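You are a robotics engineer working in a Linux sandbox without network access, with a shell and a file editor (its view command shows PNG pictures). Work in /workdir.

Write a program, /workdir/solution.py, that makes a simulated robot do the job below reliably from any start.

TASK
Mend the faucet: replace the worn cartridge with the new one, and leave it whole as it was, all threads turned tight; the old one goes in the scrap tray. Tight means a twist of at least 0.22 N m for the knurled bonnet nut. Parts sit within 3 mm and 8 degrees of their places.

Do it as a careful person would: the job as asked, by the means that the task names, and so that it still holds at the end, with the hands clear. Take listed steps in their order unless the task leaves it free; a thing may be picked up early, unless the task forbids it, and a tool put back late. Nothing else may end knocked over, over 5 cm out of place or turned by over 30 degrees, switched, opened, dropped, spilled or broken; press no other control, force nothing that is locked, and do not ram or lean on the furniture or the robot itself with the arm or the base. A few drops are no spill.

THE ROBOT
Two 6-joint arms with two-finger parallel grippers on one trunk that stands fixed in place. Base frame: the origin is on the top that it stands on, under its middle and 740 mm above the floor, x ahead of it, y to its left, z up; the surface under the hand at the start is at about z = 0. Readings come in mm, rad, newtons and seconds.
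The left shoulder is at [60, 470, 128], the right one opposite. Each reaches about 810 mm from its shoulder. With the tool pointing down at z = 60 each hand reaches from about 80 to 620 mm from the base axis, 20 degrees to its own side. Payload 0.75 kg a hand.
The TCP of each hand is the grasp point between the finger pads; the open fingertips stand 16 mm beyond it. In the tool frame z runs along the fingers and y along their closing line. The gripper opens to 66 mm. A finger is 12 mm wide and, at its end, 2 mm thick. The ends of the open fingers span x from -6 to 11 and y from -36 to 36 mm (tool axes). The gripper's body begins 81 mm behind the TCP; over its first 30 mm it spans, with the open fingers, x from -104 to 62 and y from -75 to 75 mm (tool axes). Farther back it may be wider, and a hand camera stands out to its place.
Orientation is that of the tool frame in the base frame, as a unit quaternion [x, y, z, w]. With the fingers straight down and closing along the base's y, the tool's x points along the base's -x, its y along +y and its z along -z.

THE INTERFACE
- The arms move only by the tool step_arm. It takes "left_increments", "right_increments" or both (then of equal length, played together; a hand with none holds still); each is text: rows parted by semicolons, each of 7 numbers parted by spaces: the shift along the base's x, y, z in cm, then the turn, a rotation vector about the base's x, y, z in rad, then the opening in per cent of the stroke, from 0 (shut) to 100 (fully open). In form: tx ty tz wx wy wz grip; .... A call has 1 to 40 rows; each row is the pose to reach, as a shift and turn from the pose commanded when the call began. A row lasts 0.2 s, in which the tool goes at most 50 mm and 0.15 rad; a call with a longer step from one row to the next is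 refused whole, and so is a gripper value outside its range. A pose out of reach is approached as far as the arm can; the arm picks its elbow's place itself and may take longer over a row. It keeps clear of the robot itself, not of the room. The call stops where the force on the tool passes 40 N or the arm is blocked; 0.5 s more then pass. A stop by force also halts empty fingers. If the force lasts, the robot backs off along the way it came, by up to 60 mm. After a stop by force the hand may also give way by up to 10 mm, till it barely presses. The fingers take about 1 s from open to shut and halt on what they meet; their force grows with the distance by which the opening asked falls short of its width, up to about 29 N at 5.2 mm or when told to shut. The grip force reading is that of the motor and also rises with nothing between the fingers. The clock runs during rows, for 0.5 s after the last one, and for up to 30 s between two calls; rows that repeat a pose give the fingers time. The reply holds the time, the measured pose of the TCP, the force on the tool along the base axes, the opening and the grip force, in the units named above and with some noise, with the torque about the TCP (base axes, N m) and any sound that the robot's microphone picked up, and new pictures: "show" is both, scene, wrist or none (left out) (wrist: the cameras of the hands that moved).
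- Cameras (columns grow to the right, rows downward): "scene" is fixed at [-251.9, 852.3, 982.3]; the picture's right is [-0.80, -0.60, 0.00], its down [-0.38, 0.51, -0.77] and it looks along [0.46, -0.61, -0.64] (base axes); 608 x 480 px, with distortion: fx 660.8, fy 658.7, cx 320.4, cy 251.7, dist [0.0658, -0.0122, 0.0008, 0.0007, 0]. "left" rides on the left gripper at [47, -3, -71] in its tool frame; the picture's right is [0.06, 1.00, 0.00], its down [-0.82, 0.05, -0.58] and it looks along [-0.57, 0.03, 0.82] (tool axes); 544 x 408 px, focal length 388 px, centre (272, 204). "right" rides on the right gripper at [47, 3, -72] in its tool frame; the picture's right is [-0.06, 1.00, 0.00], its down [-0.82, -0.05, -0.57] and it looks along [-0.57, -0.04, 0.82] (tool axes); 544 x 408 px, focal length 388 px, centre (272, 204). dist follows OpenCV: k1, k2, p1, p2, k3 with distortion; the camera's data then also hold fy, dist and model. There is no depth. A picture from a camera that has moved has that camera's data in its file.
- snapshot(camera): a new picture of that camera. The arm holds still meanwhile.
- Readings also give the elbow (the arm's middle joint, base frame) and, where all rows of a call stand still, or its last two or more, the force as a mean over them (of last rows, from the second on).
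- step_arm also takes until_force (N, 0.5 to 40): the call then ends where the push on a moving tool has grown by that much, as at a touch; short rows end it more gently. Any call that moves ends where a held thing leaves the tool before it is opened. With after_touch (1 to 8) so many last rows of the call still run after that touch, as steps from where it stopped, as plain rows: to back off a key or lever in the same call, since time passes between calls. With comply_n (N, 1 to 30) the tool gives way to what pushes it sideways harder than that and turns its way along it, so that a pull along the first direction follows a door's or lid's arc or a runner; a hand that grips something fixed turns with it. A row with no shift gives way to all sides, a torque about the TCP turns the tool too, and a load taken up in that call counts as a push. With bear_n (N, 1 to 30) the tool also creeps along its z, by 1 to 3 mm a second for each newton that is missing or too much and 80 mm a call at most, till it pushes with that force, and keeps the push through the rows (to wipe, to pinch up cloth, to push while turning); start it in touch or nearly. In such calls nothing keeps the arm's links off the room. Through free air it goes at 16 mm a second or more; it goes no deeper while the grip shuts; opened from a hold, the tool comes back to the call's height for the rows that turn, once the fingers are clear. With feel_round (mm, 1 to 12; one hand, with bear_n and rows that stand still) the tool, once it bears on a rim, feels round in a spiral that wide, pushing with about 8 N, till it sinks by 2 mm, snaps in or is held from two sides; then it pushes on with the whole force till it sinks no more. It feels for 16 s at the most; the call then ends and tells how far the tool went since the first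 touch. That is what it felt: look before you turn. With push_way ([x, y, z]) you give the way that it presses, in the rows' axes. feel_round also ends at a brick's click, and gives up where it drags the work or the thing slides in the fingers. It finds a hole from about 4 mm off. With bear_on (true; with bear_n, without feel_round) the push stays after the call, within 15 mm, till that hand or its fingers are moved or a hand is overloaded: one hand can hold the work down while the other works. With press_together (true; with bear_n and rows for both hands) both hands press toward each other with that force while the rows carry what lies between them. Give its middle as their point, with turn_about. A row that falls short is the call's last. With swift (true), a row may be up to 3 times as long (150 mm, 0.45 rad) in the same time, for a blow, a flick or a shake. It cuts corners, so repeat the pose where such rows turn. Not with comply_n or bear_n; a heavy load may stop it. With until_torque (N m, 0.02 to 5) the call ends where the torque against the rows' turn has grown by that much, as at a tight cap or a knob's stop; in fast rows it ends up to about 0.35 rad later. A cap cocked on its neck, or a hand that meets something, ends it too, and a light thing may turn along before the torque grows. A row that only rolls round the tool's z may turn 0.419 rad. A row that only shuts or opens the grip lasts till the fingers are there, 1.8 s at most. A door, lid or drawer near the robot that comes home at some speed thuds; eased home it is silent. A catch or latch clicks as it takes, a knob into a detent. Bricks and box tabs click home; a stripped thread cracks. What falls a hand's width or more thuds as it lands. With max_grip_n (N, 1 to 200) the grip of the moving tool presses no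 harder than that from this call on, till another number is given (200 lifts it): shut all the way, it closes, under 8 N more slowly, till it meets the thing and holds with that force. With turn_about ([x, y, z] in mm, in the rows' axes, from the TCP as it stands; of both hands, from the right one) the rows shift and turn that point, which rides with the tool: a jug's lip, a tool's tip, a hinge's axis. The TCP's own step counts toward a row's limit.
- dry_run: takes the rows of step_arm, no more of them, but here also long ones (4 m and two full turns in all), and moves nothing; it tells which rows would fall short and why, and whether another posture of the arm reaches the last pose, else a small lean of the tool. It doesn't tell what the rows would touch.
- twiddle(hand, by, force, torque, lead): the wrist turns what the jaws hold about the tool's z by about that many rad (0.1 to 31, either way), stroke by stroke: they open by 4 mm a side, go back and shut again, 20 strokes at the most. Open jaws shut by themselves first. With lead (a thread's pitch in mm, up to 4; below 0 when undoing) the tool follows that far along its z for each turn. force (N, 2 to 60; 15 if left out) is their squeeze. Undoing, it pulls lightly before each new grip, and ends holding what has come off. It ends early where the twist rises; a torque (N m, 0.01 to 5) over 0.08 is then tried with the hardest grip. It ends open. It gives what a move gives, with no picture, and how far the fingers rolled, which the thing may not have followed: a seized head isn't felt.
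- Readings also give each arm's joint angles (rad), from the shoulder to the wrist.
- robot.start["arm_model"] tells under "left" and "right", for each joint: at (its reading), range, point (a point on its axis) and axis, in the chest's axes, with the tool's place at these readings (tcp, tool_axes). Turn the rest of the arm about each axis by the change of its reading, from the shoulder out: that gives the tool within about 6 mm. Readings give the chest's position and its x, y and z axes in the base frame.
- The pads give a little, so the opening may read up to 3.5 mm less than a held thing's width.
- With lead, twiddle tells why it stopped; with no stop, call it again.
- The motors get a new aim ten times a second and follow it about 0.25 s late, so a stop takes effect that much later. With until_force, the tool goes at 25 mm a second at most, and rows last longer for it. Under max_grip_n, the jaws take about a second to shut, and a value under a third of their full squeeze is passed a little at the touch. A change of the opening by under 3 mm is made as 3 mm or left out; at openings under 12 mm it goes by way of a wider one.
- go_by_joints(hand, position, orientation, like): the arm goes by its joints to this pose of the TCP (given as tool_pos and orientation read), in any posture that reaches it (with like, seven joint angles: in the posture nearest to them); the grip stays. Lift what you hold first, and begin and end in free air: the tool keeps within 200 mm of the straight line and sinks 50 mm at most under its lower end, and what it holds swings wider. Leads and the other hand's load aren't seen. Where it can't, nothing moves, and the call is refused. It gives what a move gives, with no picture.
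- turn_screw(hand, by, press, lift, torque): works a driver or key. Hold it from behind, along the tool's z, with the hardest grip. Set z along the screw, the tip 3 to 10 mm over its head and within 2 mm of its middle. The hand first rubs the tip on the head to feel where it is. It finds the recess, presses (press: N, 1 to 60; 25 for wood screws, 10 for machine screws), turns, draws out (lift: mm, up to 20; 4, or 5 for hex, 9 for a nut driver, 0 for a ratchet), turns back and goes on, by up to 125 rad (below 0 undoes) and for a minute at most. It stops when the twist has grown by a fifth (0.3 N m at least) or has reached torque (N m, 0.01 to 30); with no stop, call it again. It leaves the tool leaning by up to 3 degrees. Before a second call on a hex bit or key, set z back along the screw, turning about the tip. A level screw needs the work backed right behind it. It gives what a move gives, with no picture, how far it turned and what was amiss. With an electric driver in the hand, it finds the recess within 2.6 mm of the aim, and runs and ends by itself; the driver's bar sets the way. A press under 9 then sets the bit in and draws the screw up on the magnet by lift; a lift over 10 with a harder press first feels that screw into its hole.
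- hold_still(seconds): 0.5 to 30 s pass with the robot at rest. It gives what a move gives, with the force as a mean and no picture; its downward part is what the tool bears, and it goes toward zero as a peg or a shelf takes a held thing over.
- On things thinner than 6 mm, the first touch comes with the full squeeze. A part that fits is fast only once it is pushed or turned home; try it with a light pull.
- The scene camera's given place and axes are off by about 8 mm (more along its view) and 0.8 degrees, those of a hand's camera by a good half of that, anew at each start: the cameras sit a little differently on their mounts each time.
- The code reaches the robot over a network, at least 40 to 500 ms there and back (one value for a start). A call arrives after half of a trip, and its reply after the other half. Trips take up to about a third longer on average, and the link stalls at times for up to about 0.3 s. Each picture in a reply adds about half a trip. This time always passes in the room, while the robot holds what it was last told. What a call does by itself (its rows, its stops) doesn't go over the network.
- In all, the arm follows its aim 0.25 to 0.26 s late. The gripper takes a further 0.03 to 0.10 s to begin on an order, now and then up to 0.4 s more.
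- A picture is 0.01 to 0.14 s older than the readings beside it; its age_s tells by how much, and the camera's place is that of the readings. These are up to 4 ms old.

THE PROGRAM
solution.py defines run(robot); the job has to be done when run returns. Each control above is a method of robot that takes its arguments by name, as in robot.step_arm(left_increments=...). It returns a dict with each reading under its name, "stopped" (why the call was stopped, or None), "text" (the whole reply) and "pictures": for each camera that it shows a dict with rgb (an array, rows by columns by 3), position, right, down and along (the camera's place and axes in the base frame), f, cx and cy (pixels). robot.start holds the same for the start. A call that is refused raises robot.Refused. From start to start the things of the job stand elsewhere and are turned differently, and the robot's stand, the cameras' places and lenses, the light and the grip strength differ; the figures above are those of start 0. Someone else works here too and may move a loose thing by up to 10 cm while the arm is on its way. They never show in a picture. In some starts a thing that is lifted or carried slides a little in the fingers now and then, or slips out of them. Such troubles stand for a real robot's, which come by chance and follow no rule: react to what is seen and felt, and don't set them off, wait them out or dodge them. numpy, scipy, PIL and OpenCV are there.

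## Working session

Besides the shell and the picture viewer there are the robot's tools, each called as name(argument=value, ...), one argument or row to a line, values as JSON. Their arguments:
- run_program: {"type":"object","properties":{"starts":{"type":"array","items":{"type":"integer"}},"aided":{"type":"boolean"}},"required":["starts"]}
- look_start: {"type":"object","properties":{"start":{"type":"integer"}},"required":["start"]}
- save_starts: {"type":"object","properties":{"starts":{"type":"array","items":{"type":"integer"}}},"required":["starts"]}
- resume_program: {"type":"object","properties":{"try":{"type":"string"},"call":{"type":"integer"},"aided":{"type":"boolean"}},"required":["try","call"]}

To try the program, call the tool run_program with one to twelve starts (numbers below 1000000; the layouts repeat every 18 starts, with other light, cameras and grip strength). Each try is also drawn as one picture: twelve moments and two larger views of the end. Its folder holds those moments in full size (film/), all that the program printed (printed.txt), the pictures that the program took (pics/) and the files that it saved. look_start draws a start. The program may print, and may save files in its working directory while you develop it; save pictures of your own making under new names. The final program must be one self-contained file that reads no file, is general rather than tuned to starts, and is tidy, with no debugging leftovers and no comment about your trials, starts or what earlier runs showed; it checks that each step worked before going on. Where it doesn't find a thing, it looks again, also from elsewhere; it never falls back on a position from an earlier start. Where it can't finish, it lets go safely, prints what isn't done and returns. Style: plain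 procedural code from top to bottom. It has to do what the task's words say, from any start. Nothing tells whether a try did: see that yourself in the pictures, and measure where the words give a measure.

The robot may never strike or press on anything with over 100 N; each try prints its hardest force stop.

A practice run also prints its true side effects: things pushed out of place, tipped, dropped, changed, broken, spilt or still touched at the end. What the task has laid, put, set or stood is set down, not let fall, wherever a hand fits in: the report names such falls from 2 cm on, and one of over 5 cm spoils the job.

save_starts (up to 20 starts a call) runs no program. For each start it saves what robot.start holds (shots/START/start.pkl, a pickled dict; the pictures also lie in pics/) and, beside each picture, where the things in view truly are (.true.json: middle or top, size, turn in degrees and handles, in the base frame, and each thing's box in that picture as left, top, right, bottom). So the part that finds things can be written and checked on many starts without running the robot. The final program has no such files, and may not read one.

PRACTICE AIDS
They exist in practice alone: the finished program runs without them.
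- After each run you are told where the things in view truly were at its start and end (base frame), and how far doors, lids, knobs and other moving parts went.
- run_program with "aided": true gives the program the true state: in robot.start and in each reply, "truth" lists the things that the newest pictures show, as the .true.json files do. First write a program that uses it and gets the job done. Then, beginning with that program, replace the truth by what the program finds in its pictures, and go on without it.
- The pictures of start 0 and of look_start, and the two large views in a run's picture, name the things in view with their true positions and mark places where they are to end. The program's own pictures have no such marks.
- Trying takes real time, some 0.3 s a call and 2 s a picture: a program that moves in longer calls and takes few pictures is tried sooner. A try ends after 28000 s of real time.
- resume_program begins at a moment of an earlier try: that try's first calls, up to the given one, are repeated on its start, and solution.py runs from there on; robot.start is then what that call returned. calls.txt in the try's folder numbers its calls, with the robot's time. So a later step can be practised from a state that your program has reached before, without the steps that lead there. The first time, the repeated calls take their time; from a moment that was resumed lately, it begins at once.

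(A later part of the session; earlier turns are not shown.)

```bash
cd /workdir && cat src/f_handle.py
```

```text
# ---------------------------------------------------------------- gripping and setting down

def grasp_pose(part, place, yaw, tilt):
    """The tool's pose for holding a part that stands at place; the nut is held on the wrist's axis."""
    middle = 0 if part is NUT else PAD_MIDDLE
    return pointing(carry(place, (0, 0, part["hold"] + tilt / 20)), yaw, tilt) @ pose((-middle, 0, -8))


def approach(hand, part):
    """The hand's yaw and the least tilt with which it can lift a part out of its seat."""
    faucet = state[hand]["faucet"]
    yaws = [bearing(hand, faucet[:2, 3])[0]]
    if part is LEVER:
        yaws = [heading(faucet) + side + swing for swing in (0, 15, -15, 30, -30) for side in (90, -90)]
    lifted = raised(faucet, part["mouth"] + 8)
    choices = [(tilt + rank, yaw, tilt) for rank, yaw in enumerate(yaws) for tilt in range(0, 50, 2)
               if stretch(hand, grasp_pose(part, lifted, yaw, tilt)) <= REACH]
    if not choices:
        raise Trouble(f"the faucet is out of the {hand} hand's reach")
    return min(choices)[1:]


def hang_over(hand, goal, above, point=(0, 0, 0)):
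    """Come to rest straight above a pose."""
    travel(hand, raised(goal, above + 20))
    over = within_reach(hand, raised(goal, above))
    move(hand, over, rest=0)
    settle(hand, over, 1.5, point)


def come_down(hand, goal, within=0.7, point=(0, 0, 0)):
    move(hand, goal, pace=12, rest=0)
    settle(hand, goal, within, point)


def reach_round(hand, part, goal):
    """Lower the open hand round a part, after a last look that it still stands where it was found."""
    hang_over(hand, goal, part["height"] - part["hold"] + 16)
    sought, place = state["stage"], state[hand]["faucet"]
    if part["name"] in state["places"]:
        sought, place = part, state["places"][part["name"]]
    found, agreeing = fit_upright(look(hand), sought, place)
    top = (0, 0, 0.8 * sought["height"])
    if agreeing < 0.45 or np.linalg.norm((carry(found, top) - carry(place, top))[:2]) > 5:
        raise Setback(f"the {sought['name']} has been moved")
    come_down(hand, goal)


def shut_on(hand, part):
    """Shut the fingers on a part; where they meet something wider below it, again a little higher."""
    set_grip(hand, 0)
    if read(hand, "grip_width") > part["width"] + 3:
        higher = raised(tool_now(hand), 3)
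        set_grip(hand, FULL_OPENING)
        lift(hand, 15)
        come_down(hand, higher)
        set_grip(hand, 0)
    if abs(read(hand, "grip_width") - part["width"]) > 3:
        raise Setback(f"the {hand} hand did not get hold of the {part['name']}")


def note_grip(hand, part, place, tilt):
    """Note how a part taken at place lies in the hand; the fingers set it straight between them."""
    grip = inverse(tool_now(hand)) @ place
    middle = carry(grip, (0, 0, part["hold"]))
    askew = np.degrees(np.arctan2(grip[1, 2], -grip[2, 2]))
    grip = pose(middle * (1, 0, 1), (-askew, 0, 0)) @ pose(-middle) @ grip
    state[hand].update(holding=part, shape=part["shape"], width=part["width"], grip=grip, tilt=tilt, strain=np.zeros(6))


def grasp(hand, part, place, yaw, tilt):
    reach_round(hand, part, grasp_pose(part, place, yaw, tilt))
    shut_on(hand, part)
    note_grip(hand, part, place, tilt)


def lift(hand, rise, pace=15):
    move(hand, within_reach(hand, raised(tool_now(hand), rise)), pace)


def ease(hand):
    """Take back what the arm was told to go and could not, till it only just presses or pulls."""
    strain, state[hand]["strain"] = state[hand]["strain"], np.zeros(6)
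    for _ in range(4):
        if -np.sign(strain[2]) * push_force(hand) > 8:
            glide(hand, -strain / 4, rest=1)


def open_hand(hand):
    ease(hand)
    state[hand]["holding"] = None
    set_grip(hand, FULL_OPENING)


def check_grip(hand):
    """Measure how the held part lies in the fingers."""
    arm, view = state[hand], look(hand)
    check_hold(hand)
    part, tool = arm["holding"], tool_of(view)
    pivot = tool @ pose((PAD_MIDDLE, 0, 8), (0, arm["tilt"], 0))
    best, most = None, 0
    for slide, swing in sorted(product(range(-12, 13, 3), range(-18, 19, 6)), key=lambda s: np.hypot(s[0], s[1] / 2)):
        for twist in (0, -9, 9) if len(part["yaws"]) > 1 else (0,):
            guess = pivot @ pose((0, 0, slide), (0, swing, twist)) @ inverse(pivot) @ tool @ arm["grip"]
            found, agreeing = fit_part(view, arm["shape"], guess, pivot, (3, 0.7, 3, 1.5, 3, 8), (14, 8, 4, 3, 3))
            slid = inverse(pivot) @ found @ inverse(tool @ arm["grip"]) @ pivot
            agreeing -= 0.007 * np.hypot(np.linalg.norm(slid[:3, 3]), np.linalg.norm(turn_of(slid)) / 1.5)
            if agreeing > most:
                best, most = found, agreeing
        if most > 0.74:
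            break
    if most > 0.53:
        arm["grip"] = inverse(tool) @ best
    return most


def held_pose(hand):
    return tool_now(hand) @ state[hand]["grip"]


def underside(hand):
    return held_pose(hand)[2, 3]


def beyond(vector, length):
    """The part of a vector that exceeds a length."""
    return vector * (1 - length / max(np.linalg.norm(vector), length))


def creep(hand, stride, line=None):
    """A short step up or down: with the held part kept on the plumb line through a pose or,
    where the hand is guided by what it touches, giving way sideways and to the part's tilt."""
    tool, force = tool_now(hand), read(hand, "wrist_force")[:2]
    if line is None:
        cocking = read(hand, "wrist_torque")[:2] * (state[hand]["holding"] is not None)
        row = np.r_[0.25 * beyond(force, 5), stride, 2 * beyond(cocking, 0.15), 0]
    else:
        aside = 0.6 * beyond((line - held_pose(hand))[:2, 3], 0.6) + 0.4 * beyond(force, 12)
        row = np.r_[aside, stride, 0.4 * beyond(turn_of(line @ inverse(held_pose(hand))), 0.7)]
    stopped = glide(hand, row, rest=2)["stopped"]
    state[hand]["strain"] = np.zeros(6) if stopped else state[hand]["strain"] + row + np.r_[gap_to(hand, tool)]
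    check_hold(hand)
    if stopped:
        raise Setback(f"the {hand} hand was stopped ({stopped})")


def hover(hand, place, gap, above, within):
    """Bring the held part to gap above a pose; returns the push that is read in free air."""
    grip = state[hand]["grip"]
    goal = raised(place, gap) @ inverse(grip)
    hang_over(hand, goal, above, grip[:3, 3])
    come_down(hand, goal, within, grip[:3, 3])
    state[hand]["strain"] = np.zeros(6)
    return np.clip(push_force(hand), 1, 8)


def set_down(hand, place):
    """Lower the held part till it stands at place, and let go of it."""
    part = state[hand]["holding"]
    travel(hand, raised(place, 60) @ inverse(state[hand]["grip"]))
    check_grip(hand)
    free = hover(hand, place, 9, 12, 2.5)
    for _ in range(14):
        creep(hand, -2.5, place)
        if push_force(hand) > free + 5.5 or underside(hand) < place[2, 3] - 5:
            break
    if underside(hand) > place[2, 3] + 8:
        state[hand].pop("bench", None)
        raise Setback(f"something is in the way of the {part['name']}")
    state["places"][part["name"]] = standing(*held_pose(hand)[:2, 3], place[2, 3], heading(held_pose(hand)))
    open_hand(hand)
    move(hand, tool_now(hand) @ pose((0, 0, -25)), pace=10, rest=0)
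    lift(hand, part["height"] - part["hold"] + 20)


def grip_yaw(hand, part, place, yaw):
    """The hand's yaw on a part at place that will be this yaw on the faucet; a round part
    is taken from another side where the fingers would not keep clear of its neighbours."""
    faucet, outward = state[hand]["faucet"], bearing(hand, place[:2, 3])[0]
    matching = yaw + heading(place) - heading(faucet)
    if len(part["yaws"]) > 1:
        return matching
    slab = np.vstack([np.linspace(a, b, 8) for a, b in zip(SLAB, np.roll(SLAB, -1, 0))])
    others = np.vstack([taken(part), carry(faucet, np.c_[0.8 * slab, np.zeros(len(slab))])[:, :2]])
    yaws = [matching] * int(abs(wrap(matching - outward)) < 45) + [outward + swing for swing in (0, 30, -30, 60, -60, 90)]
    ends = [carry(standing(*place[:2, 3], 0, each), [(0, -42, 0), (0, 42, 0)])[:, None, :2] for each in yaws]
    return yaws[np.argmax([min(np.linalg.norm(end - others, axis=2).min(), 38) for end in ends])]


def pick_up(hand, part, yaw, tilt):
    """Take a part from the bench so that it will suit the faucet when the hand is at yaw."""
    place = state["places"][part["name"]]
    for _ in range(4):
        if part is NEW:
            place = find_key(hand, place)
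        found = locate(hand, part, place, grip_yaw(hand, part, place, yaw), tilt)
        if part is NEW:
            found = found @ pose(turn=(0, 0, 90 * round(wrap(heading(place) - heading(found)) / 90)))
        still = np.linalg.norm((found - place)[:2, 3]) < 15 and abs(wrap(heading(found) - heading(place))) < 15
        place = state["places"][part["name"]] = found
        if still:
            break
    turned = grip_yaw(hand, part, place, yaw)
    grasp(hand, part, standing(*place[:3, 3], turned - yaw + heading(state[hand]["faucet"])), turned, tilt)
    lift(hand, 30, pace=8)


# ---------------------------------------------------------------- taking parts off the faucet

def faucet_balls(faucet):
    """Balls that cover the faucet's body, its spout and, if it is on, the lever on its way up."""
    balls = [(0, 0, z, 30) for z in (55, 85, 115, 145)] + [(0, y, 80, 24) for y in (-40, -65, -90, -110)]
    balls = np.array(balls + [(0, y, z, 18) for y in (-40, -65, -90) for z in (156, 185) if state["stage"] is WHOLE])
    return np.c_[carry(faucet, balls[:, :3]), balls[:, 3]]


def clearance(balls, others):
    """The least gap between two sets of balls, and between the big ones and the low things on the bench."""
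    gaps = np.linalg.norm(balls[:, None, :3] - others[:, :3], axis=2) - balls[:, None, 3] - others[:, 3]
    return min(gaps.min(), (balls[:, 2] - balls[:, 3])[balls[:, 3] > 20].min() - 30)


def pressing_pose(helper):
    """A pose with the shut fingertips on the slab, clear of the faucet and the working hand."""
    hand, faucet = other(helper), state[helper]["faucet"]
    working = faucet @ inverse(state[hand]["faucet"]) @ tool_now(hand)
    others = np.vstack([faucet_balls(faucet)]
                       + [hand_balls(raised(working, rise), read(hand, "grip_width")) for rise in (0, 45)])
    outward = bearing(helper, faucet[:2, 3])[0]
    choices = []
    for x, y, swing, tilt, spin in product((-60, 60), (-40, -10, 20), range(-75, 76, 15),
                                           (20, 30, 40, 50), range(-135, 136, 45)):
        tool = pointing(carry(faucet, (x, y, SLAB_TOP)), outward + swing, tilt)
        tool = tool @ pose(turn=(0, 0, spin)) @ pose((-PAD_MIDDLE, 0, -FINGERTIP))
        room = min(clearance(hand_balls(tool @ pose((0, 0, -back)), 0), others) for back in (0, 50, 100))
        if room > 5 and stretch(helper, tool) <= REACH:
            choices.append((min(room, 22) - tilt / 5 - abs(swing) / 30 - abs(y + 10) / 30, tool))
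    for _, tool in sorted(choices, key=lambda choice: -choice[0]):
        if route_leeway(helper, [tool @ pose((0, 0, -100)), tool]) > 0.1:
            return tool
    raise Trouble(f"the {helper} hand finds no room to hold the faucet down")


def hold_down(helper):
    """Press the faucet on the bench."""
    tool = pressing_pose(helper)
    set_grip(helper, 0)
    state[helper]["retreat"] = tool @ pose((0, 0, -100))
    move(helper, state[helper]["retreat"])
    come_down(helper, raised(tool, 10), 3)
    for _ in range(25):
        creep(helper, -4 if push_force(helper) < 17 else -2)
        if push_force(helper) > 23 or np.linalg.norm(read(helper, "wrist_force")) > 32:
            return
        if gap_to(helper, tool)[0][2] > 14:
            break
    raise Setback(f"the {helper} hand missed the faucet's slab")


def stand_back(helper):
    """Take a hand that holds the faucet down out of the way."""
    if "retreat" in state[helper]:
        ease(helper)
        move(helper, state[helper]["retreat"], pace=20)
        del state[helper]["retreat"]
        move(helper, parking_pose(helper))
        open_hand(helper)
        state[helper]["parked"] = True


def pull(hand, most):
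    """Pull the held part up out of its seat, till it is out or the pull is this hard."""
    line, mouth = held_pose(hand), state[hand]["holding"]["mouth"]
    for _ in range(30):
        if underside(hand) > mouth + 2:
            state[hand]["strain"] = np.zeros(6)
            return True
        if push_force(hand) < -most or np.linalg.norm(read(hand, "wrist_force")) > 36:
            break
        creep(hand, 3.5 if push_force(hand) > -25 else 2, None if push_force(hand) < -8 else line)
    ease(hand)
    return False


def draw_out(hand):
    """Draw the held part out of its seat; where it sits tight, the other hand holds the faucet down."""
    if not pull(hand, 14):
        hold_down(other(hand))
        if not pull(hand, 34):
            raise Setback(f"the {state[hand]['holding']['name']} does not come off")
    carry_clear(hand)
    stand_back(other(hand))


def note_off(hand):
    """Note that the part in this hand has left its seat."""
    part = state[hand]["holding"]
    state["places"][part["name"]] = held_pose(hand)
    state["stage"] = EMPTY if part in (WORN, NEW) else OPENED


def carry_clear(hand):
    """Lift a part that has come off the faucet till it can pass over it."""
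    part = state[hand]["holding"]
    note_off(hand)
    lift(hand, part["clear"] - lowest(part, held_pose(hand)) + 5, pace=10)


def take_off(hand, part):
    yaw, tilt = approach(hand, part)
    faucet = locate_faucet(hand, yaw, tilt)
    grasp(hand, part, raised(faucet, part["seat"]), yaw, tilt)
    draw_out(hand)


# ---------------------------------------------------------------- putting parts on the faucet

def feel_in(hand, line, depth, force, offsets=((0, 0, 0),), guided=False):
    """Lower the held part till it is at depth or snaps; where it catches, keep it pressed and
    try the offsets in turn."""
    for x, y, twist in offsets:
        idle = 0
        for _ in range(40):
            if state["snapped"] or underside(hand) < depth:
                return True
            pressing = push_force(hand) > force or np.linalg.norm(read(hand, "wrist_force")) > 35
            idle += pressing
            if idle > (3 if len(offsets) > 1 else 1):
                break
            creep(hand, 0 if pressing else -2.5, None if guided else line @ pose((x, y, 0), (0, 0, twist)))
    return False


def put_on(hand, part):
    """Fetch a part and start it into its seat; returns the seat's pose."""
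    yaw, tilt = approach(hand, part)
    faucet = locate_faucet(hand, yaw, tilt)
    seat = raised(faucet, part["seat"])
    if part is LEVER:
        stem, agreeing = fit_upright(state["view"], dict(NEW, shape=stem_shape), raised(faucet, NEW["seat"]))
        if agreeing > 0.6:
            seat = seat @ pose(turn=(0, 0, np.clip(wrap(heading(stem) - heading(seat)), -7, 7)))
    pick_up(hand, part, yaw, tilt)
    offsets = [(0, 0, 0)] + [(0, 0, twist) for twist in (4, -4) if part is LEVER]
    offsets += [(radius * np.cos(angle), radius * np.sin(angle), 0)
                for radius in (1.8, 3.5) for angle in np.arange(6) * np.pi / 3 + radius]
    travel(hand, raised(faucet, part["clear"] + 8) @ inverse(state[hand]["grip"]))
    check_grip(hand)
    state["snapped"] = False
    free = hover(hand, seat, part["mouth"] + 4 - part["seat"], max(part["clear"] - part["mouth"] - 18, 10), 0.6)
    if not feel_in(hand, seat, faucet[2, 3] + part["entered"], free + 6, offsets):
        raise Setback(f"the {part['name']} does not enter its seat")
    return seat


def seated(hand, part):
    del state["places"][part["name"]]
    state["stage"] = WHOLE if part is LEVER else OPENED
    open_hand(hand)
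```

```bash
cd /workdir && cat src/fa_recover.py src/g_job.py
```

```text
# ---------------------------------------------------------------- picking up a part that has fallen

FINGER = np.array([(x, y, z) for z, back, front, thick in ((16, -3.5, 8, 2), (7, -5, 9.5, 7), (-3, -7, 11, 13),
                                                           (-15, -8.5, 12, 19), (-30, -11, 14, 26))
                   for x in (back, 2, front) for y in (0, thick)])


def hand_cover(tool, opening):
    """Points on the fingers and balls (middle and radius) over the rest of a hand."""
    points = np.vstack([(FINGER + (0, opening / 2, 0)) * (1, side, 1) for side in (1, -1)])
    balls = hand_balls(tool, opening)
    return np.vstack([np.c_[carry(tool, points), np.zeros(len(points))], balls[balls[:, 3] > 20]])


def scene_gap(hand, part, balls):
    """The least gap between these balls and the bench, the faucet, the pole and the other parts."""
    faucet, points = state[hand]["faucet"], balls[:, :3]
    local = carry(inverse(faucet), points)
    posts = [(faucet[:2, 3], 24, max(part["seat"] - 5, 107)), (faucet[:2, 3], 19, COLLAR_TOP),
             (faucet[:2, 3], 10, 151 * (state["stage"] is not EMPTY)), ((0, 0), POLE, 999), ((0, 0), 60, 60)]
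    posts += [(point, 26, each["height"] + 4) for each in PARTS if each is not part and each["name"] in state["places"]
              for point in footprint(each, state["places"][each["name"]])]
    gaps = [points[:, 2], box_gap(local, (*SLAB.min(0), 0), (*SLAB.max(0), SLAB_TOP)),
            box_gap(local, (-17, -118, 0), (17, 0, 97))]
    gaps += [np.maximum(np.linalg.norm(points[:, :2] - middle, axis=1) - radius, points[:, 2] - top)
             for middle, radius, top in posts]
    return (np.min(gaps, axis=0) - balls[:, 3]).min()


def over_clutter(hand, balls):
    """Whether the hand's body comes low over anything but bare wood."""
    points, room = state[hand]["bench"]
    low = balls[(balls[:, 3] > 0) & (balls[:, 2] - balls[:, 3] < 36) & (np.arange(len(balls)) >= len(balls) - 6)]
    return any(room[np.abs(points - ball[:2]).sum(1).argmin()] < 0.6 * ball[3] for ball in low)


def grip_lines(part):
    """Lines along which the fingers can shut on a part: middle, direction and the part's width there."""
    (radius, _), (_, top) = PROFILES[part["name"]][1:3]
    rings = [(height, 2 * radius) for height in np.linspace(3, min(top - 3, 22), 4)]
    if part in (WORN, NEW):
        rings.append((46, 23))
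    lines = [((0, 0, height), (np.cos(angle), np.sin(angle), 0), width)
             for height, width in rings for angle in np.arange(12) * np.pi / 12]
    if part is LEVER:
        lines += [((0, 0, 13), (0, 0, 1), 26), ((0, -40, 21.6), (0, 0, 1), 8.5), ((0, -40, 21), (1, 0, 0), 20)]
    return lines


def grips(part):
    """Ways to hold a part: the tool's pose in the part's frame, and the part's width."""
    for middle, way, width in grip_lines(part):
        third = np.array([1.0, 0, 0]) if way[2] else np.array([0, 0, -1.0])
        line = pose(middle)
        line[:3, :3] = np.column_stack([np.cross(way, third), way, third])
        for flip, angle in product((0, 180), range(0, 360, 5)):
            yield line @ pose(turn=(0, angle, 0)) @ pose(turn=(0, 0, flip)) @ pose((-PAD_MIDDLE, 0, -8)), width


def opening_for(width):
    return min(width + 24, FULL_OPENING)


@cache
def releases(name):
    """For upright, on its side and upside down: the directions in a part's frame that may point up when
    it is let go, for it to fall into that posture, and a cost that grows with the lean."""
    most = 16 if name in (WORN["name"], NEW["name"]) else 40
    around = range(0, 360, 10)
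    sides = (-20, -10, 0, 10, 160, 170, 180, 190, 200) if name == LEVER["name"] else around
    postures = []
    for cost, rest, leans, ways in ((0, 0, range(0, most + 1, 4), around), (100, 90, (0, 5, 10), sides),
                                    (200, 180, (0, 8, 16), around)):
        lean, way = np.array(list(product(leans, ways))).T
        polar, way = np.radians([rest - lean, way])
        ups = np.c_[np.sin(polar) * np.cos(way), np.sin(polar) * np.sin(way), np.cos(polar)]
        postures.append((ups, cost + (lean / most) ** 2 * 20))
    return postures


def landings(part, tool, width):
    """The ways to put a part that is held so on a level top, the best first: the cost, which way is
    up in the part's frame, and the height of its origin. The last is with the hand straight down."""
    balls = hand_cover(tool, opening_for(width))
    found = []
    for ups, costs in releases(part["name"]) + [(-tool[None, :3, 2], np.array([300]))]:
        low = (solid(part["name"])[0][::3, 0] @ ups.T).min(0)
        under = ((balls[:, :3] @ ups.T).T - balls[:, 3] - 4 * (balls[:, 3] > 0)).min(1)
        fall, tilt = np.maximum(low - under, 0), np.degrees(np.arccos(np.clip(-ups @ tool[:3, 2], -1, 1)))
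        costs = costs + tilt / 4 + 25 * np.abs(ups @ tool[:3, 1]) + 2 * fall + 400 * ((fall > 8) | (tilt > 60))
        best = costs.argmin()
        found.append((costs[best], ups[best], fall[best] - low[best]))
    return sorted([landing for landing in found[:-1] if landing[0] < 400] + found[-1:], key=lambda landing: landing[0])


def plan_grip(hand, part, place):
    """The best way to take a part that lies at place: the tool's pose in its frame and its width, or None."""
    choices, place = [], raised(place, max(-lowest(part, place), 0))
    for tool, width in grips(part):
        goal = place @ tool
        if goal[2, 2] > -0.5 or abs(goal[2, 1]) > 0.55 or stretch(hand, goal @ pose((0, 0, -50))) > REACH:
            continue
        sweep = [(width + 8, 0)] + [(opening_for(width), back) for back in (0, 15, 30)]
        covers = [hand_cover(tool @ pose((0, 0, -back)), opening) for opening, back in sweep]
        own = np.vstack(covers)
        balls = np.c_[carry(place, own[:, :3]), own[:, 3]]
        room = min(part_gap(part, own[own[:, 3] == 0, :3]).min(), scene_gap(hand, part, balls) + 1.5, 4)
        if room < 1.2 or over_clutter(hand, hand_cover(goal, width)):
            continue
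        ahead = (balls[:, 0] + balls[:, 3] - 0.45 * balls[:, 2]).max() - max(place[0, 3] + 30, 385)
        cost = landings(part, tool, width)[0][0] + slant(goal) / 4 + 25 * abs(goal[2, 1]) - 5 * room + 2 * max(ahead, 0)
        choices.append((-cost, tool, width))
    for _, tool, width in best_first(choices)[:900]:
        goal = place @ tool
        if route_leeway(hand, [raised(goal, max(TRAVEL_HEIGHT - goal[2, 3], 30)), goal @ pose((0, 0, -50)), goal]) > 0:
            return tool, width
    return None


def take_fallen(hand, part, place, tool, width):
    """Grip a part that lies at place with the tool at this pose in its frame, and lift it."""
    set_grip(hand, opening_for(width))
    hang_over(hand, place @ tool @ pose((0, 0, -45)), 0)
    pivot = place @ pose(middle_of(part))
    found, agreeing = fit_part(look(hand), solid_shape(part), place, pivot, (3, 3, 3, 1, 1, 1), (16, 8, 4, 3))
    if agreeing < 0.4:
        raise Setback(f"the {part['name']} does not lie where it was seen")
    goal = pose(carry(found, middle_of(part)) - pivot[:3, 3]) @ place @ tool
    come_down(hand, goal, 1.0)
    set_grip(hand, 0)
    if abs(read(hand, "grip_width") - width + 1) > 4.5:
        raise Setback(f"the {hand} hand did not get hold of the {part['name']}")
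    grip = pose((inverse(tool_now(hand)) @ goal)[:3, 3] * (1, 0, 1)) @ inverse(tool)
    state[hand].update(holding=part, shape=solid_shape(part), width=width, grip=grip, tilt=0, strain=np.zeros(6))
    take_away(hand)


def take_away(hand):
    """Lift the held part from wherever it rests."""
    ease(hand)
    if np.linalg.norm((held_pose(hand) - state[hand]["faucet"])[:2, 3]) < 45 and underside(hand) > 80:
        draw_out(hand)
    else:
        lift(hand, 30, pace=8)


def bench_spots(hand, part):
    """Points on the bench where a part can be turned over, the roomiest first."""
    points, room = bench_room(hand, part)
    handy = np.flatnonzero((handiness(hand, points) > 0) & (room > 40) & (points % 20 == 0).all(1))
    return [(*points[index], 0) for index in handy[np.argsort(-room[handy])][:40]]


def slab_spots(hand):
    """Points on the slab, the nearest to the other hand first."""
    spots = carry(state[hand]["faucet"], [(x, y, SLAB_TOP) for x in (-62, 62) for y in (-70, -45, 20)])
    return sorted(spots, key=lambda spot: bearing(other(hand), spot)[1])


def plan_landing(hand, spots):
    """A pose for the held part at one of the spots, as near to upright as the hand can bring it and
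    turned so that the hand can lean sideways to take it again."""
    part, tool, width = state[hand]["holding"], inverse(state[hand]["grip"]), state[hand]["width"]
    points, room = bench_room(hand, part)
    choices = []
    for (cost, up, height), (rank, spot), yaw in product(landings(part, tool, width), enumerate(spots), range(0, 360, 20)):
        rest = pose((0, 0, height), np.degrees(np.arccos(np.clip(up[2], -1, 1))) * unit(np.cross(up, (1e-6, 0, 1))))
        place = standing(*spot, yaw) @ pose(carry(rest, middle_of(part)) * (-1, -1, 0)) @ rest
        balls = hand_cover(place @ tool, FULL_OPENING)
        body = np.c_[carry(place, solid(part["name"])[0][::10, 0]), np.zeros(len(solid(part["name"])[0][::10]))]
        clear = scene_gap(hand, part, np.vstack([balls, body]) + (0, 0, 14, 0))
        if spot[2] == 0:
            ends = np.vstack([footprint(part, place), carry(place @ tool, [(0, -25, 0), (0, 25, 0)])[:, :2]])
            clear = min([clear] + [room[np.abs(points - end).sum(1).argmin()] - 15 for end in ends])
        if clear < 10 or spot[2] == 0 and over_clutter(hand, balls):
            continue
        outward = standing(0, 0, 0, bearing(hand, spot)[0])[:3, 0]
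        lean = place[:3, 0] * (part is LEVER) if cost > 200 else place[:3, 2] * (cost > 100)
        choices.append((-cost - rank / 3 - 30 * abs(lean @ outward) - 10 * abs((place @ tool)[:3, 2] @ outward), place))
    for _, place in best_first(choices):
        goal = place @ tool
        if route_leeway(hand, [raised(goal, TRAVEL_HEIGHT - goal[2, 3]), goal]) > 0.05:
            return place
    raise Trouble(f"there is no room to set the {part['name']} down")


def lay_down(hand, spots):
    part = state[hand]["holding"]
    check_grip(hand)
    place = plan_landing(hand, spots)
    set_down(hand, place)
    state["astray"][part["name"]] = carry(place, middle_of(part))


def stands_ready(hand, part, place):
    """Whether a part stands upright where the hand can take it in the usual way."""
    return (place[2, 2] > 0.98 and place[2, 3] < 12 and handiness(hand, place[None, :2, 3])[0] > -15
            and np.linalg.norm(taken(part) - place[:2, 3], axis=1).min() > 55)


def recover(hand, part):
    """Find a part that has gone astray and stand it on the bench, by as many quarter turns as that takes.
    Where it lies out of reach, the other hand passes it over by way of the slab."""
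    for _ in range(6):
        for each in (hand, other(hand)):
            park(other(each))
            bench_room(each, part)
            place = find_fallen(each, part)
            if place is None:
                continue
            state["places"][part["name"]] = standing(*place[:2, 3], max(place[2, 3], 0), heading(place))
            state["astray"][part["name"]] = carry(place, middle_of(part))
            if each == hand and stands_ready(hand, part, place):
                del state["astray"][part["name"]]
                return
            grip = plan_grip(each, part, place)
            if grip is not None:
                take_fallen(each, part, place, *grip)
                lay_down(each, bench_spots(each, part) if each == hand else slab_spots(each))
                break
        else:
            raise Trouble(f"the {part['name']} has fallen where no hand gets at it")
    raise Trouble(f"the {part['name']} cannot be stood upright")


# ---------------------------------------------------------------- the nut's thread

STROKE = 290.0          # how far the wrist turns the nut with one grip
TIGHTENING = 0.38       # N m beyond what the wrist reads while the nut runs free


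def nut_pose(hand):
    """Where the nut is on its thread."""
    return raised(state[hand]["faucet"], NUT["seat"] - THREAD_PITCH * np.clip(THREAD - state["undone"], 0, THREAD) / 360)


def turn_nut(hand, sense, **options):
    """One stroke on the nut, anticlockwise for sense 1."""
    place = nut_pose(hand)
    goal = within_reach(hand, grasp_pose(NUT, place, bearing(hand, place[:2, 3])[0] - sense * STROKE / 2, 0))
    if np.linalg.norm(gap_to(hand, goal)[0]) > 12:
        reach_round(hand, NUT, goal)
    else:
        roll(hand, -sense * STROKE / 2 - SIDE[hand] * np.degrees(read_joints(hand)[5]), pace=23)
        settle(hand, goal, 1.0)
    shut_on(hand, NUT)
    before = read_joints(hand)[5]
    roll(hand, sense * STROKE, sense * THREAD_PITCH * STROKE / 360, **options)
    state["undone"] += sense * abs(np.degrees(read_joints(hand)[5] - before))


def unscrew_nut(hand):
    """Undo the nut till it lifts off."""
    locate_faucet(hand, bearing(hand, state[hand]["faucet"][:2, 3])[0], 0)
    for _ in range(10):
        turn_nut(hand, 1)
        if state["undone"] > THREAD + 40:
            note_grip(hand, NUT, standing(*tool_now(hand)[:2, 3], nut_pose(hand)[2, 3]), 0)
            if pull(hand, 13):
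                return carry_clear(hand)
        open_hand(hand)
    raise Trouble("the bonnet nut does not come off")


def start_nut(hand):
    """Set the nut on its thread and give it a first turn under a light push; False if it stays high."""
    seat = put_on(hand, NUT)
    for turn in (0, -35, -35):
        if turn:
            move(hand, held_pose(hand) @ pose(turn=(0, 0, turn)) @ inverse(state[hand]["grip"]))
        feel_in(hand, standing(*seat[:3, 3], heading(held_pose(hand))), seat[2, 3] - 1.5, 9)
    height = underside(hand) - seat[2, 3]
    state["undone"] = THREAD - 70
    seated(hand, NUT)
    return height < 2.5


def twist(hand):
    return read(hand, "wrist_torque")[2]


def tighten_nut(hand):
    """Run the nut down till it bears, then turn it on by small steps; False if it does not get tight
    at the end of its thread."""
    running = []
    for _ in range(8):
        turn_nut(hand, -1, until_torque=0.15)
        if not state["reading"]["stopped"]:
            running.append(twist(hand))
        else:
            free = np.clip(np.median(running or [0.15]), 0.05, 0.3)
            twists = []
            for _ in range(20):
                glide(hand, np.r_[0, 0, 0, 1.5 * read_tool(hand)[:3, 2]], rest=3)
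                twists.append(twist(hand) - free)
                if len(twists) > 1 and min(twists[-2:]) > TIGHTENING:
                    break
            if max(np.minimum(twists[1:], twists[:-1])) > TIGHTENING - 0.1:
                roll(hand, 2)
                open_hand(hand)
                lift(hand, 40)
                return state["undone"] < 240
        open_hand(hand)
    lift(hand, 40)
    return False


# ---------------------------------------------------------------- the job

def prepare():
    """Find the faucet and calibrate both hands on it."""
    for hand in HANDS:
        park(hand)
    faucet = find_faucet()
    for hand in HANDS:
        state[hand]["faucet"] = calibrate(hand, faucet)
        park(hand)
    state["nearer"] = min(HANDS, key=lambda hand: bearing(hand, state[hand]["faucet"][:2, 3])[1])
    state[state["nearer"]]["bench"] = map_bench(state["nearer"])


def remove(hand, part):
    """Take a part in hand: off the faucet, or from where it has got to."""
    if part["name"] in state["places"]:
        pick_up(hand, part, *approach(hand, part))
    elif part is NUT:
        unscrew_nut(hand)
    else:
        take_off(hand, part)


def put_aside(hand, part):
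    if part["name"] not in state["places"]:
        remove(hand, part)
        set_down(hand, free_spot(hand, part))


def scrap(hand, part):
    middle = find_scrap_tray(hand)
    remove(hand, part)
    outward = bearing(hand, middle)[0] + heading(held_pose(hand)) - heading(tool_now(hand))
    places = [standing(*middle, TRAY_FLOOR, outward + swing) for swing in (0, 45, -45, 90, -90)]
    tools = [place @ inverse(state[hand]["grip"]) for place in places]
    rooms = [min(route_leeway(hand, [raised(tool, 150), tool]), 0.3) for tool in tools]
    set_down(hand, places[int(np.argmax(rooms))])
    if np.linalg.norm(find_scrap_tray(hand) - state["places"][part["name"]][:2, 3]) > 50:
        raise Setback(f"the {part['name']} is not in the scrap tray")


def fit_cartridge(hand, part):
    if state["stage"] is not EMPTY:
        return
    if part["name"] not in state["places"]:
        state["places"][part["name"]] = spot_new_cartridge(hand)
    seat = put_on(hand, part)
    feel_in(hand, seat, seat[2, 3] - 5, 30, guided=True)
    check_grip(hand)
    if underside(hand) > seat[2, 3] + 2.5:
        feel_in(hand, seat, seat[2, 3] + 2, 28, [(0, 0, twist) for twist in (4, -4, 8, -8, 12, -12)])
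        feel_in(hand, seat, seat[2, 3] - 5, 30, guided=True)
        check_grip(hand)
    if underside(hand) > seat[2, 3] + 2.5 or push_force(hand) < 15:
        raise Setback("the new cartridge does not go home")
    seated(hand, part)
    lift(hand, 45)


def screw_on(hand, part):
    if part["name"] in state["places"] and not start_nut(hand) or not tighten_nut(hand):
        state["undone"] = max(state["undone"], 0)
        put_aside(hand, part)
        raise Setback("the bonnet nut does not run down its thread")


def press_home(hand, part, seat):
    """Press a part that sits loose in its seat down with the fingertips, till it snaps."""
    yaw, tilt = approach(hand, part)
    top = pointing(carry(seat, (0, 0, part["height"])), yaw, tilt) @ pose((-PAD_MIDDLE, 0, -FINGERTIP))
    set_grip(hand, part["tips"])
    hang_over(hand, top, 15, (0, 0, FINGERTIP))
    come_down(hand, raised(top, 6), 1, (0, 0, FINGERTIP))
    state[hand]["strain"] = np.zeros(6)
    for _ in range(30):
        if state["snapped"] or np.linalg.norm(read(hand, "wrist_force")) > 35 or gap_to(hand, top)[0][2] > 8:
            break
        creep(hand, -2.5)
    ease(hand)
    lift(hand, 40)
    set_grip(hand, FULL_OPENING)


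def press_on(hand, part):
    put_aside(hand, part)
    seat = put_on(hand, part)
    feel_in(hand, seat, seat[2, 3] - 3, 22, guided=True)
    seated(hand, part)
    lift(hand, 45)
    if not state["snapped"]:
        press_home(hand, part, seat)
    if not state["snapped"]:
        raise Setback(f"the {part['name']} does not snap home")


def clear_hands():
    """After a setback, set down what a hand still holds and lift both clear."""
    for hand in HANDS:
        stand_back(hand)
    for hand in HANDS:
        part = state[hand]["holding"]
        if part is not None and part["name"] not in state["places"] and underside(hand) > part["seat"] + 6:
            note_off(hand)
        if part is not None and part["name"] in state["places"]:
            state["astray"][part["name"]] = held_pose(hand)[:3, 3]
            if not has_lost(hand):
                take_away(hand)
                lay_down(hand, bench_spots(hand, part))
        if not state[hand]["parked"]:
            if read(hand, "grip_width") > 4:
                open_hand(hand)
            state[hand]["holding"] = None
            lift(hand, max(TRAVEL_HEIGHT + 10 - tool_now(hand)[2, 3], 0))
            open_hand(hand)


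def let_go(hand):
    """Lower what a hand still holds till it rests on something, and release it."""
    if state[hand]["holding"] is not None:
        with suppress(Setback):
            for _ in range(60):
                if push_force(hand) > 10:
                    break
                creep(hand, -4)
        open_hand(hand)
        lift(hand, 60)


STEPS = [
    ("take off the lever", put_aside, None, LEVER),
    ("take off the dome cap", put_aside, None, CAP),
    ("unscrew the bonnet nut", put_aside, None, NUT),
    ("scrap the worn cartridge", scrap, "right", WORN),
    ("fit the new cartridge", fit_cartridge, "left", NEW),
    ("screw the bonnet nut tight", screw_on, None, NUT),
    ("press on the dome cap", press_on, None, CAP),
    ("press on the lever", press_on, None, LEVER),
]


def persist(hand, action, *arguments):
    """Do something, and after a setback put things right and do it afresh."""
    for attempt in range(9):
        try:
            if attempt:
                clear_hands()
            for part in PARTS:
                if part["name"] in state["astray"]:
                    recover(hand, part)
            return action(*arguments)
        except Setback as setback:
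            print(f"Setback: {setback}.")
    raise Trouble("there were too many setbacks")


def do_step(action, hand, part):
    hand = hand or state["nearer"]
    persist(hand, park, other(hand))
    persist(hand, action, hand, part)


def run(robot):
    set_up(robot)
    state.update(places={}, astray={}, scrap=[], stage=WHOLE, undone=0.0)
    remaining = list(STEPS)
    try:
        persist(None, prepare)
        while remaining:
            do_step(*remaining[0][1:])
            remaining.pop(0)
    except (Trouble, robot.Refused) as trouble:
        print(f"Stopped: {trouble}. Not done: " + ", ".join(words for words, *_ in remaining) + ".")
        with suppress(Trouble, robot.Refused):
            clear_hands()
    for hand in HANDS:
        with suppress(Trouble, robot.Refused):
            let_go(hand)
            park(hand)
```

```bash
cd /workdir && cat src/c_parts.py src/e_find.py
```

```text
# ---------------------------------------------------------------- the parts' shapes
# A shape gives, for an eye in the part's frame, the outline and the dots (point, radius, colour).

SLAB = np.array([(-90, 50), (-90, -100), (90, -100), (90, 50)], float)
SLAB_TOP = 36.0
COLLAR_TOP = 117.0
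NECK, STEM = (11.3, 36.0, 51.55), (6.2, 51.5, 66.0)        # radius, bottom and top on a cartridge
LEVER_DOTS = np.array([(-4, -5.3, 26.2), (4, -5.3, 26.2)])


def sight_angles(eye, radius):
    """The direction of the eye from the axis, and half the arc of a cylinder that faces it."""
    return (np.degrees(np.arctan2(eye[1], eye[0])),
            np.degrees(np.arccos(min(1.0, radius / np.hypot(eye[0], eye[1])))))


def far_arc(eye, radius, height, contrast, count):
    facing, half = sight_angles(eye, radius)
    return arc(radius, height, contrast, facing + 180, 360 - 2 * half, count)


def near_arc(eye, radius, height, contrast, count):
    facing, half = sight_angles(eye, radius)
    return arc(radius, height, contrast, facing, 2 * half, int(count * half / 90))


def flanks(eye, radius, bottom, top, contrast, count):
    facing, half = np.radians(sight_angles(eye, radius))
    rising, falling = [(radius * np.cos(a), radius * np.sin(a)) for a in (facing + half, facing - half)]
    count *= half > 0.3
    return np.vstack([segment((*rising, bottom), (*rising, top), contrast, count),
                      segment((*falling, top), (*falling, bottom), contrast, count)])


def lever_shape(eye):
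    arm = [segment((x, -24, 25.5), (x, -60, 25.5), ANY, 8) for x in (-10.5, 10.5)]
    dots = [(point, 2.4, colour) for point, colour in zip(LEVER_DOTS, (redness, blueness))]
    return np.vstack([arc(18.75, 26, ANY)] + arm), dots


def cap_shape(eye):
    """The hole, the outside, and as much of the lower rim as shows through the hole."""
    facing = sight_angles(eye, 0)[0]
    inside = arc(23.6, 0, ANY, facing + 180, 80, 20)
    passing = inside[:, :2] + (eye[:2] - inside[:, :2]) * 27.7 / eye[2]
    return np.vstack([arc(12.57, 27.7, ANY, count=44), inside[np.linalg.norm(passing, axis=1) < 11.3],
                      arc(22.6, 23.2, ANY, facing + 180, 110, 14),
                      near_arc(eye, 25.6, 0, ANY, 20), flanks(eye, 25.6, 1, 13, ANY, 3)]), []


def nut_shape(eye):
    return np.vstack([arc(22.5, 16, ANY), arc(12.35, 16, ANY, count=32), near_arc(eye, 22.7, 0.2, ANY, 20)]), []


def stem_shape(eye):
    """The top of a cartridge, which shows whatever is fitted round it."""
    corners = np.array([(-1, -1), (1, -1), (1, 1), (-1, 1)])
    edges = [unhidden(arc(11.5, NECK[2], ANY, count=36), eye, [STEM])]
    for a, b in zip(corners, np.roll(corners, -1, 0)):
        a, b = 0.9 * a + 0.1 * b, 0.9 * b + 0.1 * a
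        facing = (a + b) @ eye[:2] > 40
        for size, height in [(4.16, STEM[2]), (4.45, 52)] if facing else [(4.45, STEM[2])]:
            edges.append(segment((*a * size, height), (*b * size, height), ANY, 6))
    sides = [np.linalg.det([eye[:2], corner]) for corner in corners]
    for corner in corners[[np.argmin(sides), np.argmax(sides)]] * 4.34:
        edges.append(segment((*corner, STEM[1]), (*corner, STEM[2]), ANY, 5))
    return np.vstack(edges), []


def cartridge_shape(eye, contrast=ANY):
    body = [unhidden(far_arc(eye, 17.5, 35.4, contrast, 24), eye, [NECK, STEM]),
            near_arc(eye, 17.5, 35.4, ANY, 16), near_arc(eye, 17.5, 0.9, contrast, 24),
            flanks(eye, 17.4, 3, 33, contrast, 8)]
    dot = unhidden(np.array([(-14.3, 0, 36.2)]), eye, [(12.5, 36, NECK[2])])
    return np.vstack(body + [stem_shape(eye)[0]]), [(point, 1.8, redness) for point in dot]


def blue_cartridge_shape(eye):
    return cartridge_shape(eye, COOLER)


# What is known of each loose part. rings: the circles on it that it is found by (radius, height).
# yaws: the turns that it is tried in. tint: how much warmer than the bench it looks, at least and at most.
# width, hold: the jaws' opening on it and the height at which they hold it. tips: their opening to press on it.
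# seat, entered, mouth, clear: the height of its underside in its seat (for the nut, where its thread
# begins), well entered, at the seat's mouth, and passing over the faucet.
LEVER = dict(name="lever", shape=lever_shape, rings=[(18.75, 26)], yaws=range(0, 360, 15), tint=(-0.7, 0.1),
             height=26, width=41.5, hold=11, tips=16, seat=137, entered=142, mouth=151, clear=162)
CAP = dict(name="dome cap", shape=cap_shape, rings=[(12.6, 27.7), (12.6, 27.7), (22.5, 23)], yaws=[0], tint=(-0.7, 0.1),
           height=28, width=50.4, hold=12, tips=30, seat=107, entered=112, mouth=125, clear=162)
NUT = dict(name="bonnet nut", shape=nut_shape, rings=[(22.5, 16), (12.35, 16)], yaws=[0], tint=(0.1, 2),
           height=16, width=44.9, hold=10.5, seat=113.5, entered=119, mouth=126, clear=162)
WORN = dict(name="worn cartridge", shape=cartridge_shape, rings=[(11.5, 51.5), (17.5, 35.5)], yaws=range(0, 360, 18),
            tint=(-0.4, 0.4), height=66, width=21.6, hold=48, seat=85, entered=110, mouth=117, clear=130)
NEW = dict(WORN, name="new cartridge", shape=blue_cartridge_shape, tint=(-3, -0.5))
PARTS = (LEVER, CAP, NUT, WORN, NEW)
THREAD_PITCH, THREAD = 1.5, 1080.0        # the nut is tight this far down its thread
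SCRAP_TRAY, TRAY_FLOOR = (130, 160), 4.0


def slab_outline(eye, top):
    """The slab's edges that stand clear against the bench, beside a faucet that is top high."""
    edges = [segment((*a, SLAB_TOP), (*b, SLAB_TOP), COOLER, 30)
             for a, b in zip(SLAB, np.roll(SLAB, -1, 0))
             if np.linalg.det([b - a, eye[:2] - a]) > -2 * np.linalg.norm(b - a)]
    outline = unhidden(np.vstack(edges), eye, [(29, SLAB_TOP, top)])
    points, keep = outline[:, :3], np.ones(len(outline), bool)
    for height in [62, 80, 98] + [156] * (top > 156):
        passing = points + (eye - points) * (height - SLAB_TOP) / (eye[2] - SLAB_TOP)
        keep &= (np.abs(passing[:, 0]) > 19) | (passing[:, 1] > 0) | (passing[:, 1] < -124)
    return outline[keep]


def on_slab(eye, shape, seat, top):
    lift = np.array([0, 0, seat])
    outline, dots = shape(eye - lift)
    return (np.vstack([slab_outline(eye, top), outline + np.r_[lift, lift, 0]]),
            [(point + lift, radius, colour) for point, radius, colour in dots])


def whole_faucet(eye):
    return on_slab(eye, lever_shape, LEVER["seat"], 163)


def faucet_with_stem(eye):
    return on_slab(eye, stem_shape, NEW["seat"], 151)


def empty_faucet(eye):
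    rim = unhidden(far_arc(eye, 25.35, 107.4, ANY, 24), eye, [(21, 107, COLLAR_TOP)])
    return np.vstack([slab_outline(eye, COLLAR_TOP), rim, far_arc(eye, 20.05, COLLAR_TOP, WARMER, 32),
                      near_arc(eye, 17.5, COLLAR_TOP, COOLER, 28)]), []


WHOLE = dict(name="faucet", shape=whole_faucet, rings=[(18.75, 163)], yaws=range(-40, 41, 8), height=163)
OPENED = dict(WHOLE, shape=faucet_with_stem, rings=[(11.5, 136.5)], height=151)
EMPTY = dict(WHOLE, shape=empty_faucet, rings=[(20, COLLAR_TOP), (17.5, COLLAR_TOP)], height=COLLAR_TOP)


def fingers(width):
    return lambda eye: (finger_outline(width), [])



# ---------------------------------------------------------------- finding the other things

def fit_upright(view, part, guess, reaches=(12, 6, 3)):
    return fit_part(view, part["shape"], guess, raised(guess, 0.8 * part["height"]), (4, 4, 2, 0.4, 0.4, 4), reaches)


def taken(part):
    """Points on the bench that the other loose parts cover, give or take 25 mm."""
    points = [footprint(each, state["places"][each["name"]]) for each in PARTS
              if each is not part and each["name"] in state["places"]]
    return np.vstack(points + [(0, 0)])


def footprint(part, place):
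    return carry(place, [(0, -length, 0) for length in ((0, 30, 60, 85) if part is LEVER else (0,))])[:, :2]


def recognise(view, part, guess):
    """The pose of an upright part at or near guess, or None."""
    best, share = fit_upright(view, part, guess)
    if share < 0.75:
        for place in ring_places(view, part["rings"], guess[:3, 3]):
            if np.linalg.norm(taken(part) - place[:2], axis=1).min() < 20:
                continue
            for yaw in part["yaws"]:
                found, agreeing = fit_upright(view, part, standing(*place, heading(guess) + yaw), (8, 4, 3))
                if agreeing > share:
                    best, share = found, agreeing
            if share > 0.75:
                break
    if share > 0.6 and abs(best[2, 3] - guess[2, 3]) < 8:
        top = carry(best, (0, 0, 0.8 * part["height"]))
        return standing(top[0], top[1], best[2, 3], heading(best))
    return None


def view_pose(hand, target, yaw, tilt, distance, floor):
    """A tool pose for looking at a point from this distance, with the TCP no lower than floor."""
    goal = viewpoint(hand, target, yaw, tilt, distance)
    for _ in range(3):
        goal = within_reach(hand, raised(goal, max(floor - goal[2, 3], 0)))
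        goal = pose(target - carry(goal @ state[hand]["mount"], np.array([0, -0.1, 1]) * distance)) @ goal
    return raised(goal, max(floor - goal[2, 3], 0))


def look_at(hand, *wishes):
    travel(hand, view_pose(hand, *wishes))
    state["view"] = look(hand)
    return state["view"]


def locate(hand, part, guess, yaw, tilt=0.0):
    """Find a part from close by, with the hand turned as it will work; look round if it is not there."""
    around = [(0, 0, 0)] + [carry(standing(0, 0, 0, yaw + turn), (90, 0, 0)) for turn in (180, 90, -90, 0)]
    floor = guess[2, 3] + part["height"] + 30
    for shift, distance in [((0, 0, 0), 150)] + [(shift, 230) for shift in around]:
        top = carry(guess, (0, 0, 0.8 * part["height"]))
        view = look_at(hand, top + shift, yaw, tilt, distance, floor if distance == 150 else max(floor, 185))
        found = recognise(view, part, guess)
        if found is not None and (distance > 150 or np.linalg.norm((found - guess)[:2, 3]) > 20):
            top = carry(found, (0, 0, 0.8 * part["height"]))
            found = recognise(look_at(hand, top, yaw, tilt, 150, floor), part, found)
        if found is not None:
            return found
    if part in PARTS:
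        state["astray"][part["name"]] = guess[:3, 3]
    raise Setback(f"the {part['name']} was not found")


def locate_faucet(hand, yaw, tilt):
    before = state[hand]["faucet"]
    found = locate(hand, state["stage"], before, yaw, tilt)
    for each in HANDS:
        state[each]["faucet"] = found @ inverse(before) @ state[each]["faucet"]
    return found


def survey(hand, x, y, swing=0.0):
    """A wide view of the bench round a point."""
    return look_at(hand, np.array([x, y, 0.0]), bearing(hand, (x, y))[0] + swing, -15, 330, TRAVEL_HEIGHT)


def search_points(hand):
    return [(x, SIDE[hand] * y) for x, y in ((300, 300), (380, 250), (260, 400), (220, 200), (400, 400), (330, 120))]


def spot_new_cartridge(hand):
    """Roughly where the blue cartridge stands."""
    for x, y in search_points(hand):
        view = survey(hand, x, y)
        blues = patches(blueness(view["rgb"]) * open_area(view), 0.3, smallest=300)
        for blue in blues[np.argsort(-blues[:, 2])]:
            guess = standing(*on_level(view, blue[:2], 35)[0, :2], TRAY_FLOOR)
            found = recognise(view, NEW, guess)
            if found is not None:
                return found
    raise Trouble("the new cartridge was not found")


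def find_key(hand, place):
    """A cartridge's pose, with the red dot telling the four sides of its stem apart."""
    for swing in (0, 120, -120, 60, -60):
        place = locate(hand, NEW, place, bearing(hand, place[:2, 3])[0] + swing)
        for quarter in (0, 90, 180, 270):
            turned = place @ pose(turn=(0, 0, quarter))
            in_camera = inverse(camera_of(state["view"])) @ turned
            if find_dots(state["view"], in_camera, cartridge_shape(inverse(in_camera)[:3, 3])[1], 5):
                return turned
    raise Setback("the new cartridge's mark was not found")


def red_area(view):
    """The middle and the sides of the largest red patch in a view, at the height of a tray."""
    red = ((redness(view["rgb"]) > 0.42) & (open_area(view) > 0)).astype(np.uint8)
    red = cv2.morphologyEx(red, cv2.MORPH_OPEN, np.ones((3, 3)))
    count, labels, stats, _ = cv2.connectedComponentsWithStats(cv2.dilate(red, np.ones((15, 15))))
    if count < 2 or stats[1:, cv2.CC_STAT_AREA].max() < 2500:
        return None, None
    pixels = np.argwhere((labels == 1 + stats[1:, cv2.CC_STAT_AREA].argmax()) & (red > 0))[:, ::-1]
    middle, sides, _ = cv2.minAreaRect(on_level(view, pixels, 22)[:, :2].astype(np.float32))
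    return np.array(middle), np.sort(sides)


def find_scrap_tray(hand):
    """The middle of the red tray."""
    for point in state["scrap"] + search_points(hand):
        for swing in (0, 0, 40):
            middle, sides = red_area(survey(hand, *point, swing))
            if middle is None:
                break
            if np.abs(sides - SCRAP_TRAY).max() < 25:
                state["scrap"] = [middle]
                return middle
            point = middle
    raise Trouble("the scrap tray was not found")


def map_bench(hand):
    """Points on the hand's side of the bench, and how far bare wood reaches round each."""
    grid = np.stack(np.meshgrid(np.arange(-80, 500, 5), SIDE[hand] * np.arange(40, 480, 5), [0]), -1)[:, :, 0]
    bare = np.zeros(grid.shape[:2], bool)
    for x, y in ((40, 230), (150, 230), (300, 230)):
        view = survey(hand, x, SIDE[hand] * y)
        pixels = project(view, inverse(camera_of(view)), grid)
        shades = sample(cv2.medianBlur(warmth(view["rgb"]).astype(np.float32), 5), pixels)
        seen = sample(open_area(view), pixels) > 0
        central = np.linalg.norm(grid - (x, SIDE[hand] * y, 0), axis=2) < 100
        wood = state[hand].setdefault("wood", np.median(shades[seen & central]))
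        bare |= seen & (np.abs(shades - wood) < 0.22)
    bare = cv2.morphologyEx(bare.astype(np.uint8), cv2.MORPH_CLOSE, np.ones((2, 2)))
    return grid[..., :2].reshape(-1, 2), 5 * cv2.distanceTransform(np.pad(bare, 1), cv2.DIST_L2, 5)[1:-1, 1:-1].ravel()


def bench_room(hand, part):
    """The mapped points, and how far from each it is to anything but this part."""
    if "bench" not in state[hand]:
        state[hand]["bench"] = map_bench(hand)
    points, room = state[hand]["bench"]
    return points, np.minimum(room, np.linalg.norm(points[:, None] - taken(part), axis=2).min(1) - 25)


def handiness(hand, points):
    """How far points are inside the area where the hand can work freely."""
    faucet = state[hand]["faucet"]
    away = np.linalg.norm(points - shoulder(hand)[:2], axis=1)
    return np.min([away - 170, 500 - away, np.linalg.norm(points, axis=1) - 165, points[:, 0], 400 - points[:, 0],
                   np.linalg.norm(points - faucet[:2, 3], axis=1) - 135,
                   np.linalg.norm(points - carry(faucet, (0, -110, 0))[:2], axis=1) - 105], axis=0)


def free_spot(hand, part):
    """A pose on bare wood with room round it for the part and the open hand."""
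    points, room = bench_room(hand, part)
    margin = np.minimum(room - 50, handiness(hand, points))
    for index in np.argsort(np.abs(points[:, 0] - 160) / 4 - np.minimum(margin, 12)):
        if margin[index] < 0:
            continue
        natural = bearing(hand, points[index])[0] + heading(tool_now(hand) @ state[hand]["grip"]) - heading(tool_now(hand))
        for swing in (0, 30, -30, 60, -60, 90, -90, 120, -120):
            place = standing(*points[index], 0, natural + swing)
            nearest = [np.linalg.norm(points - point, axis=1).argmin() for point in footprint(part, place)]
            if room[nearest].min() > 28:
                return place
    raise Trouble(f"there is no room to set the {part['name']} down")
```

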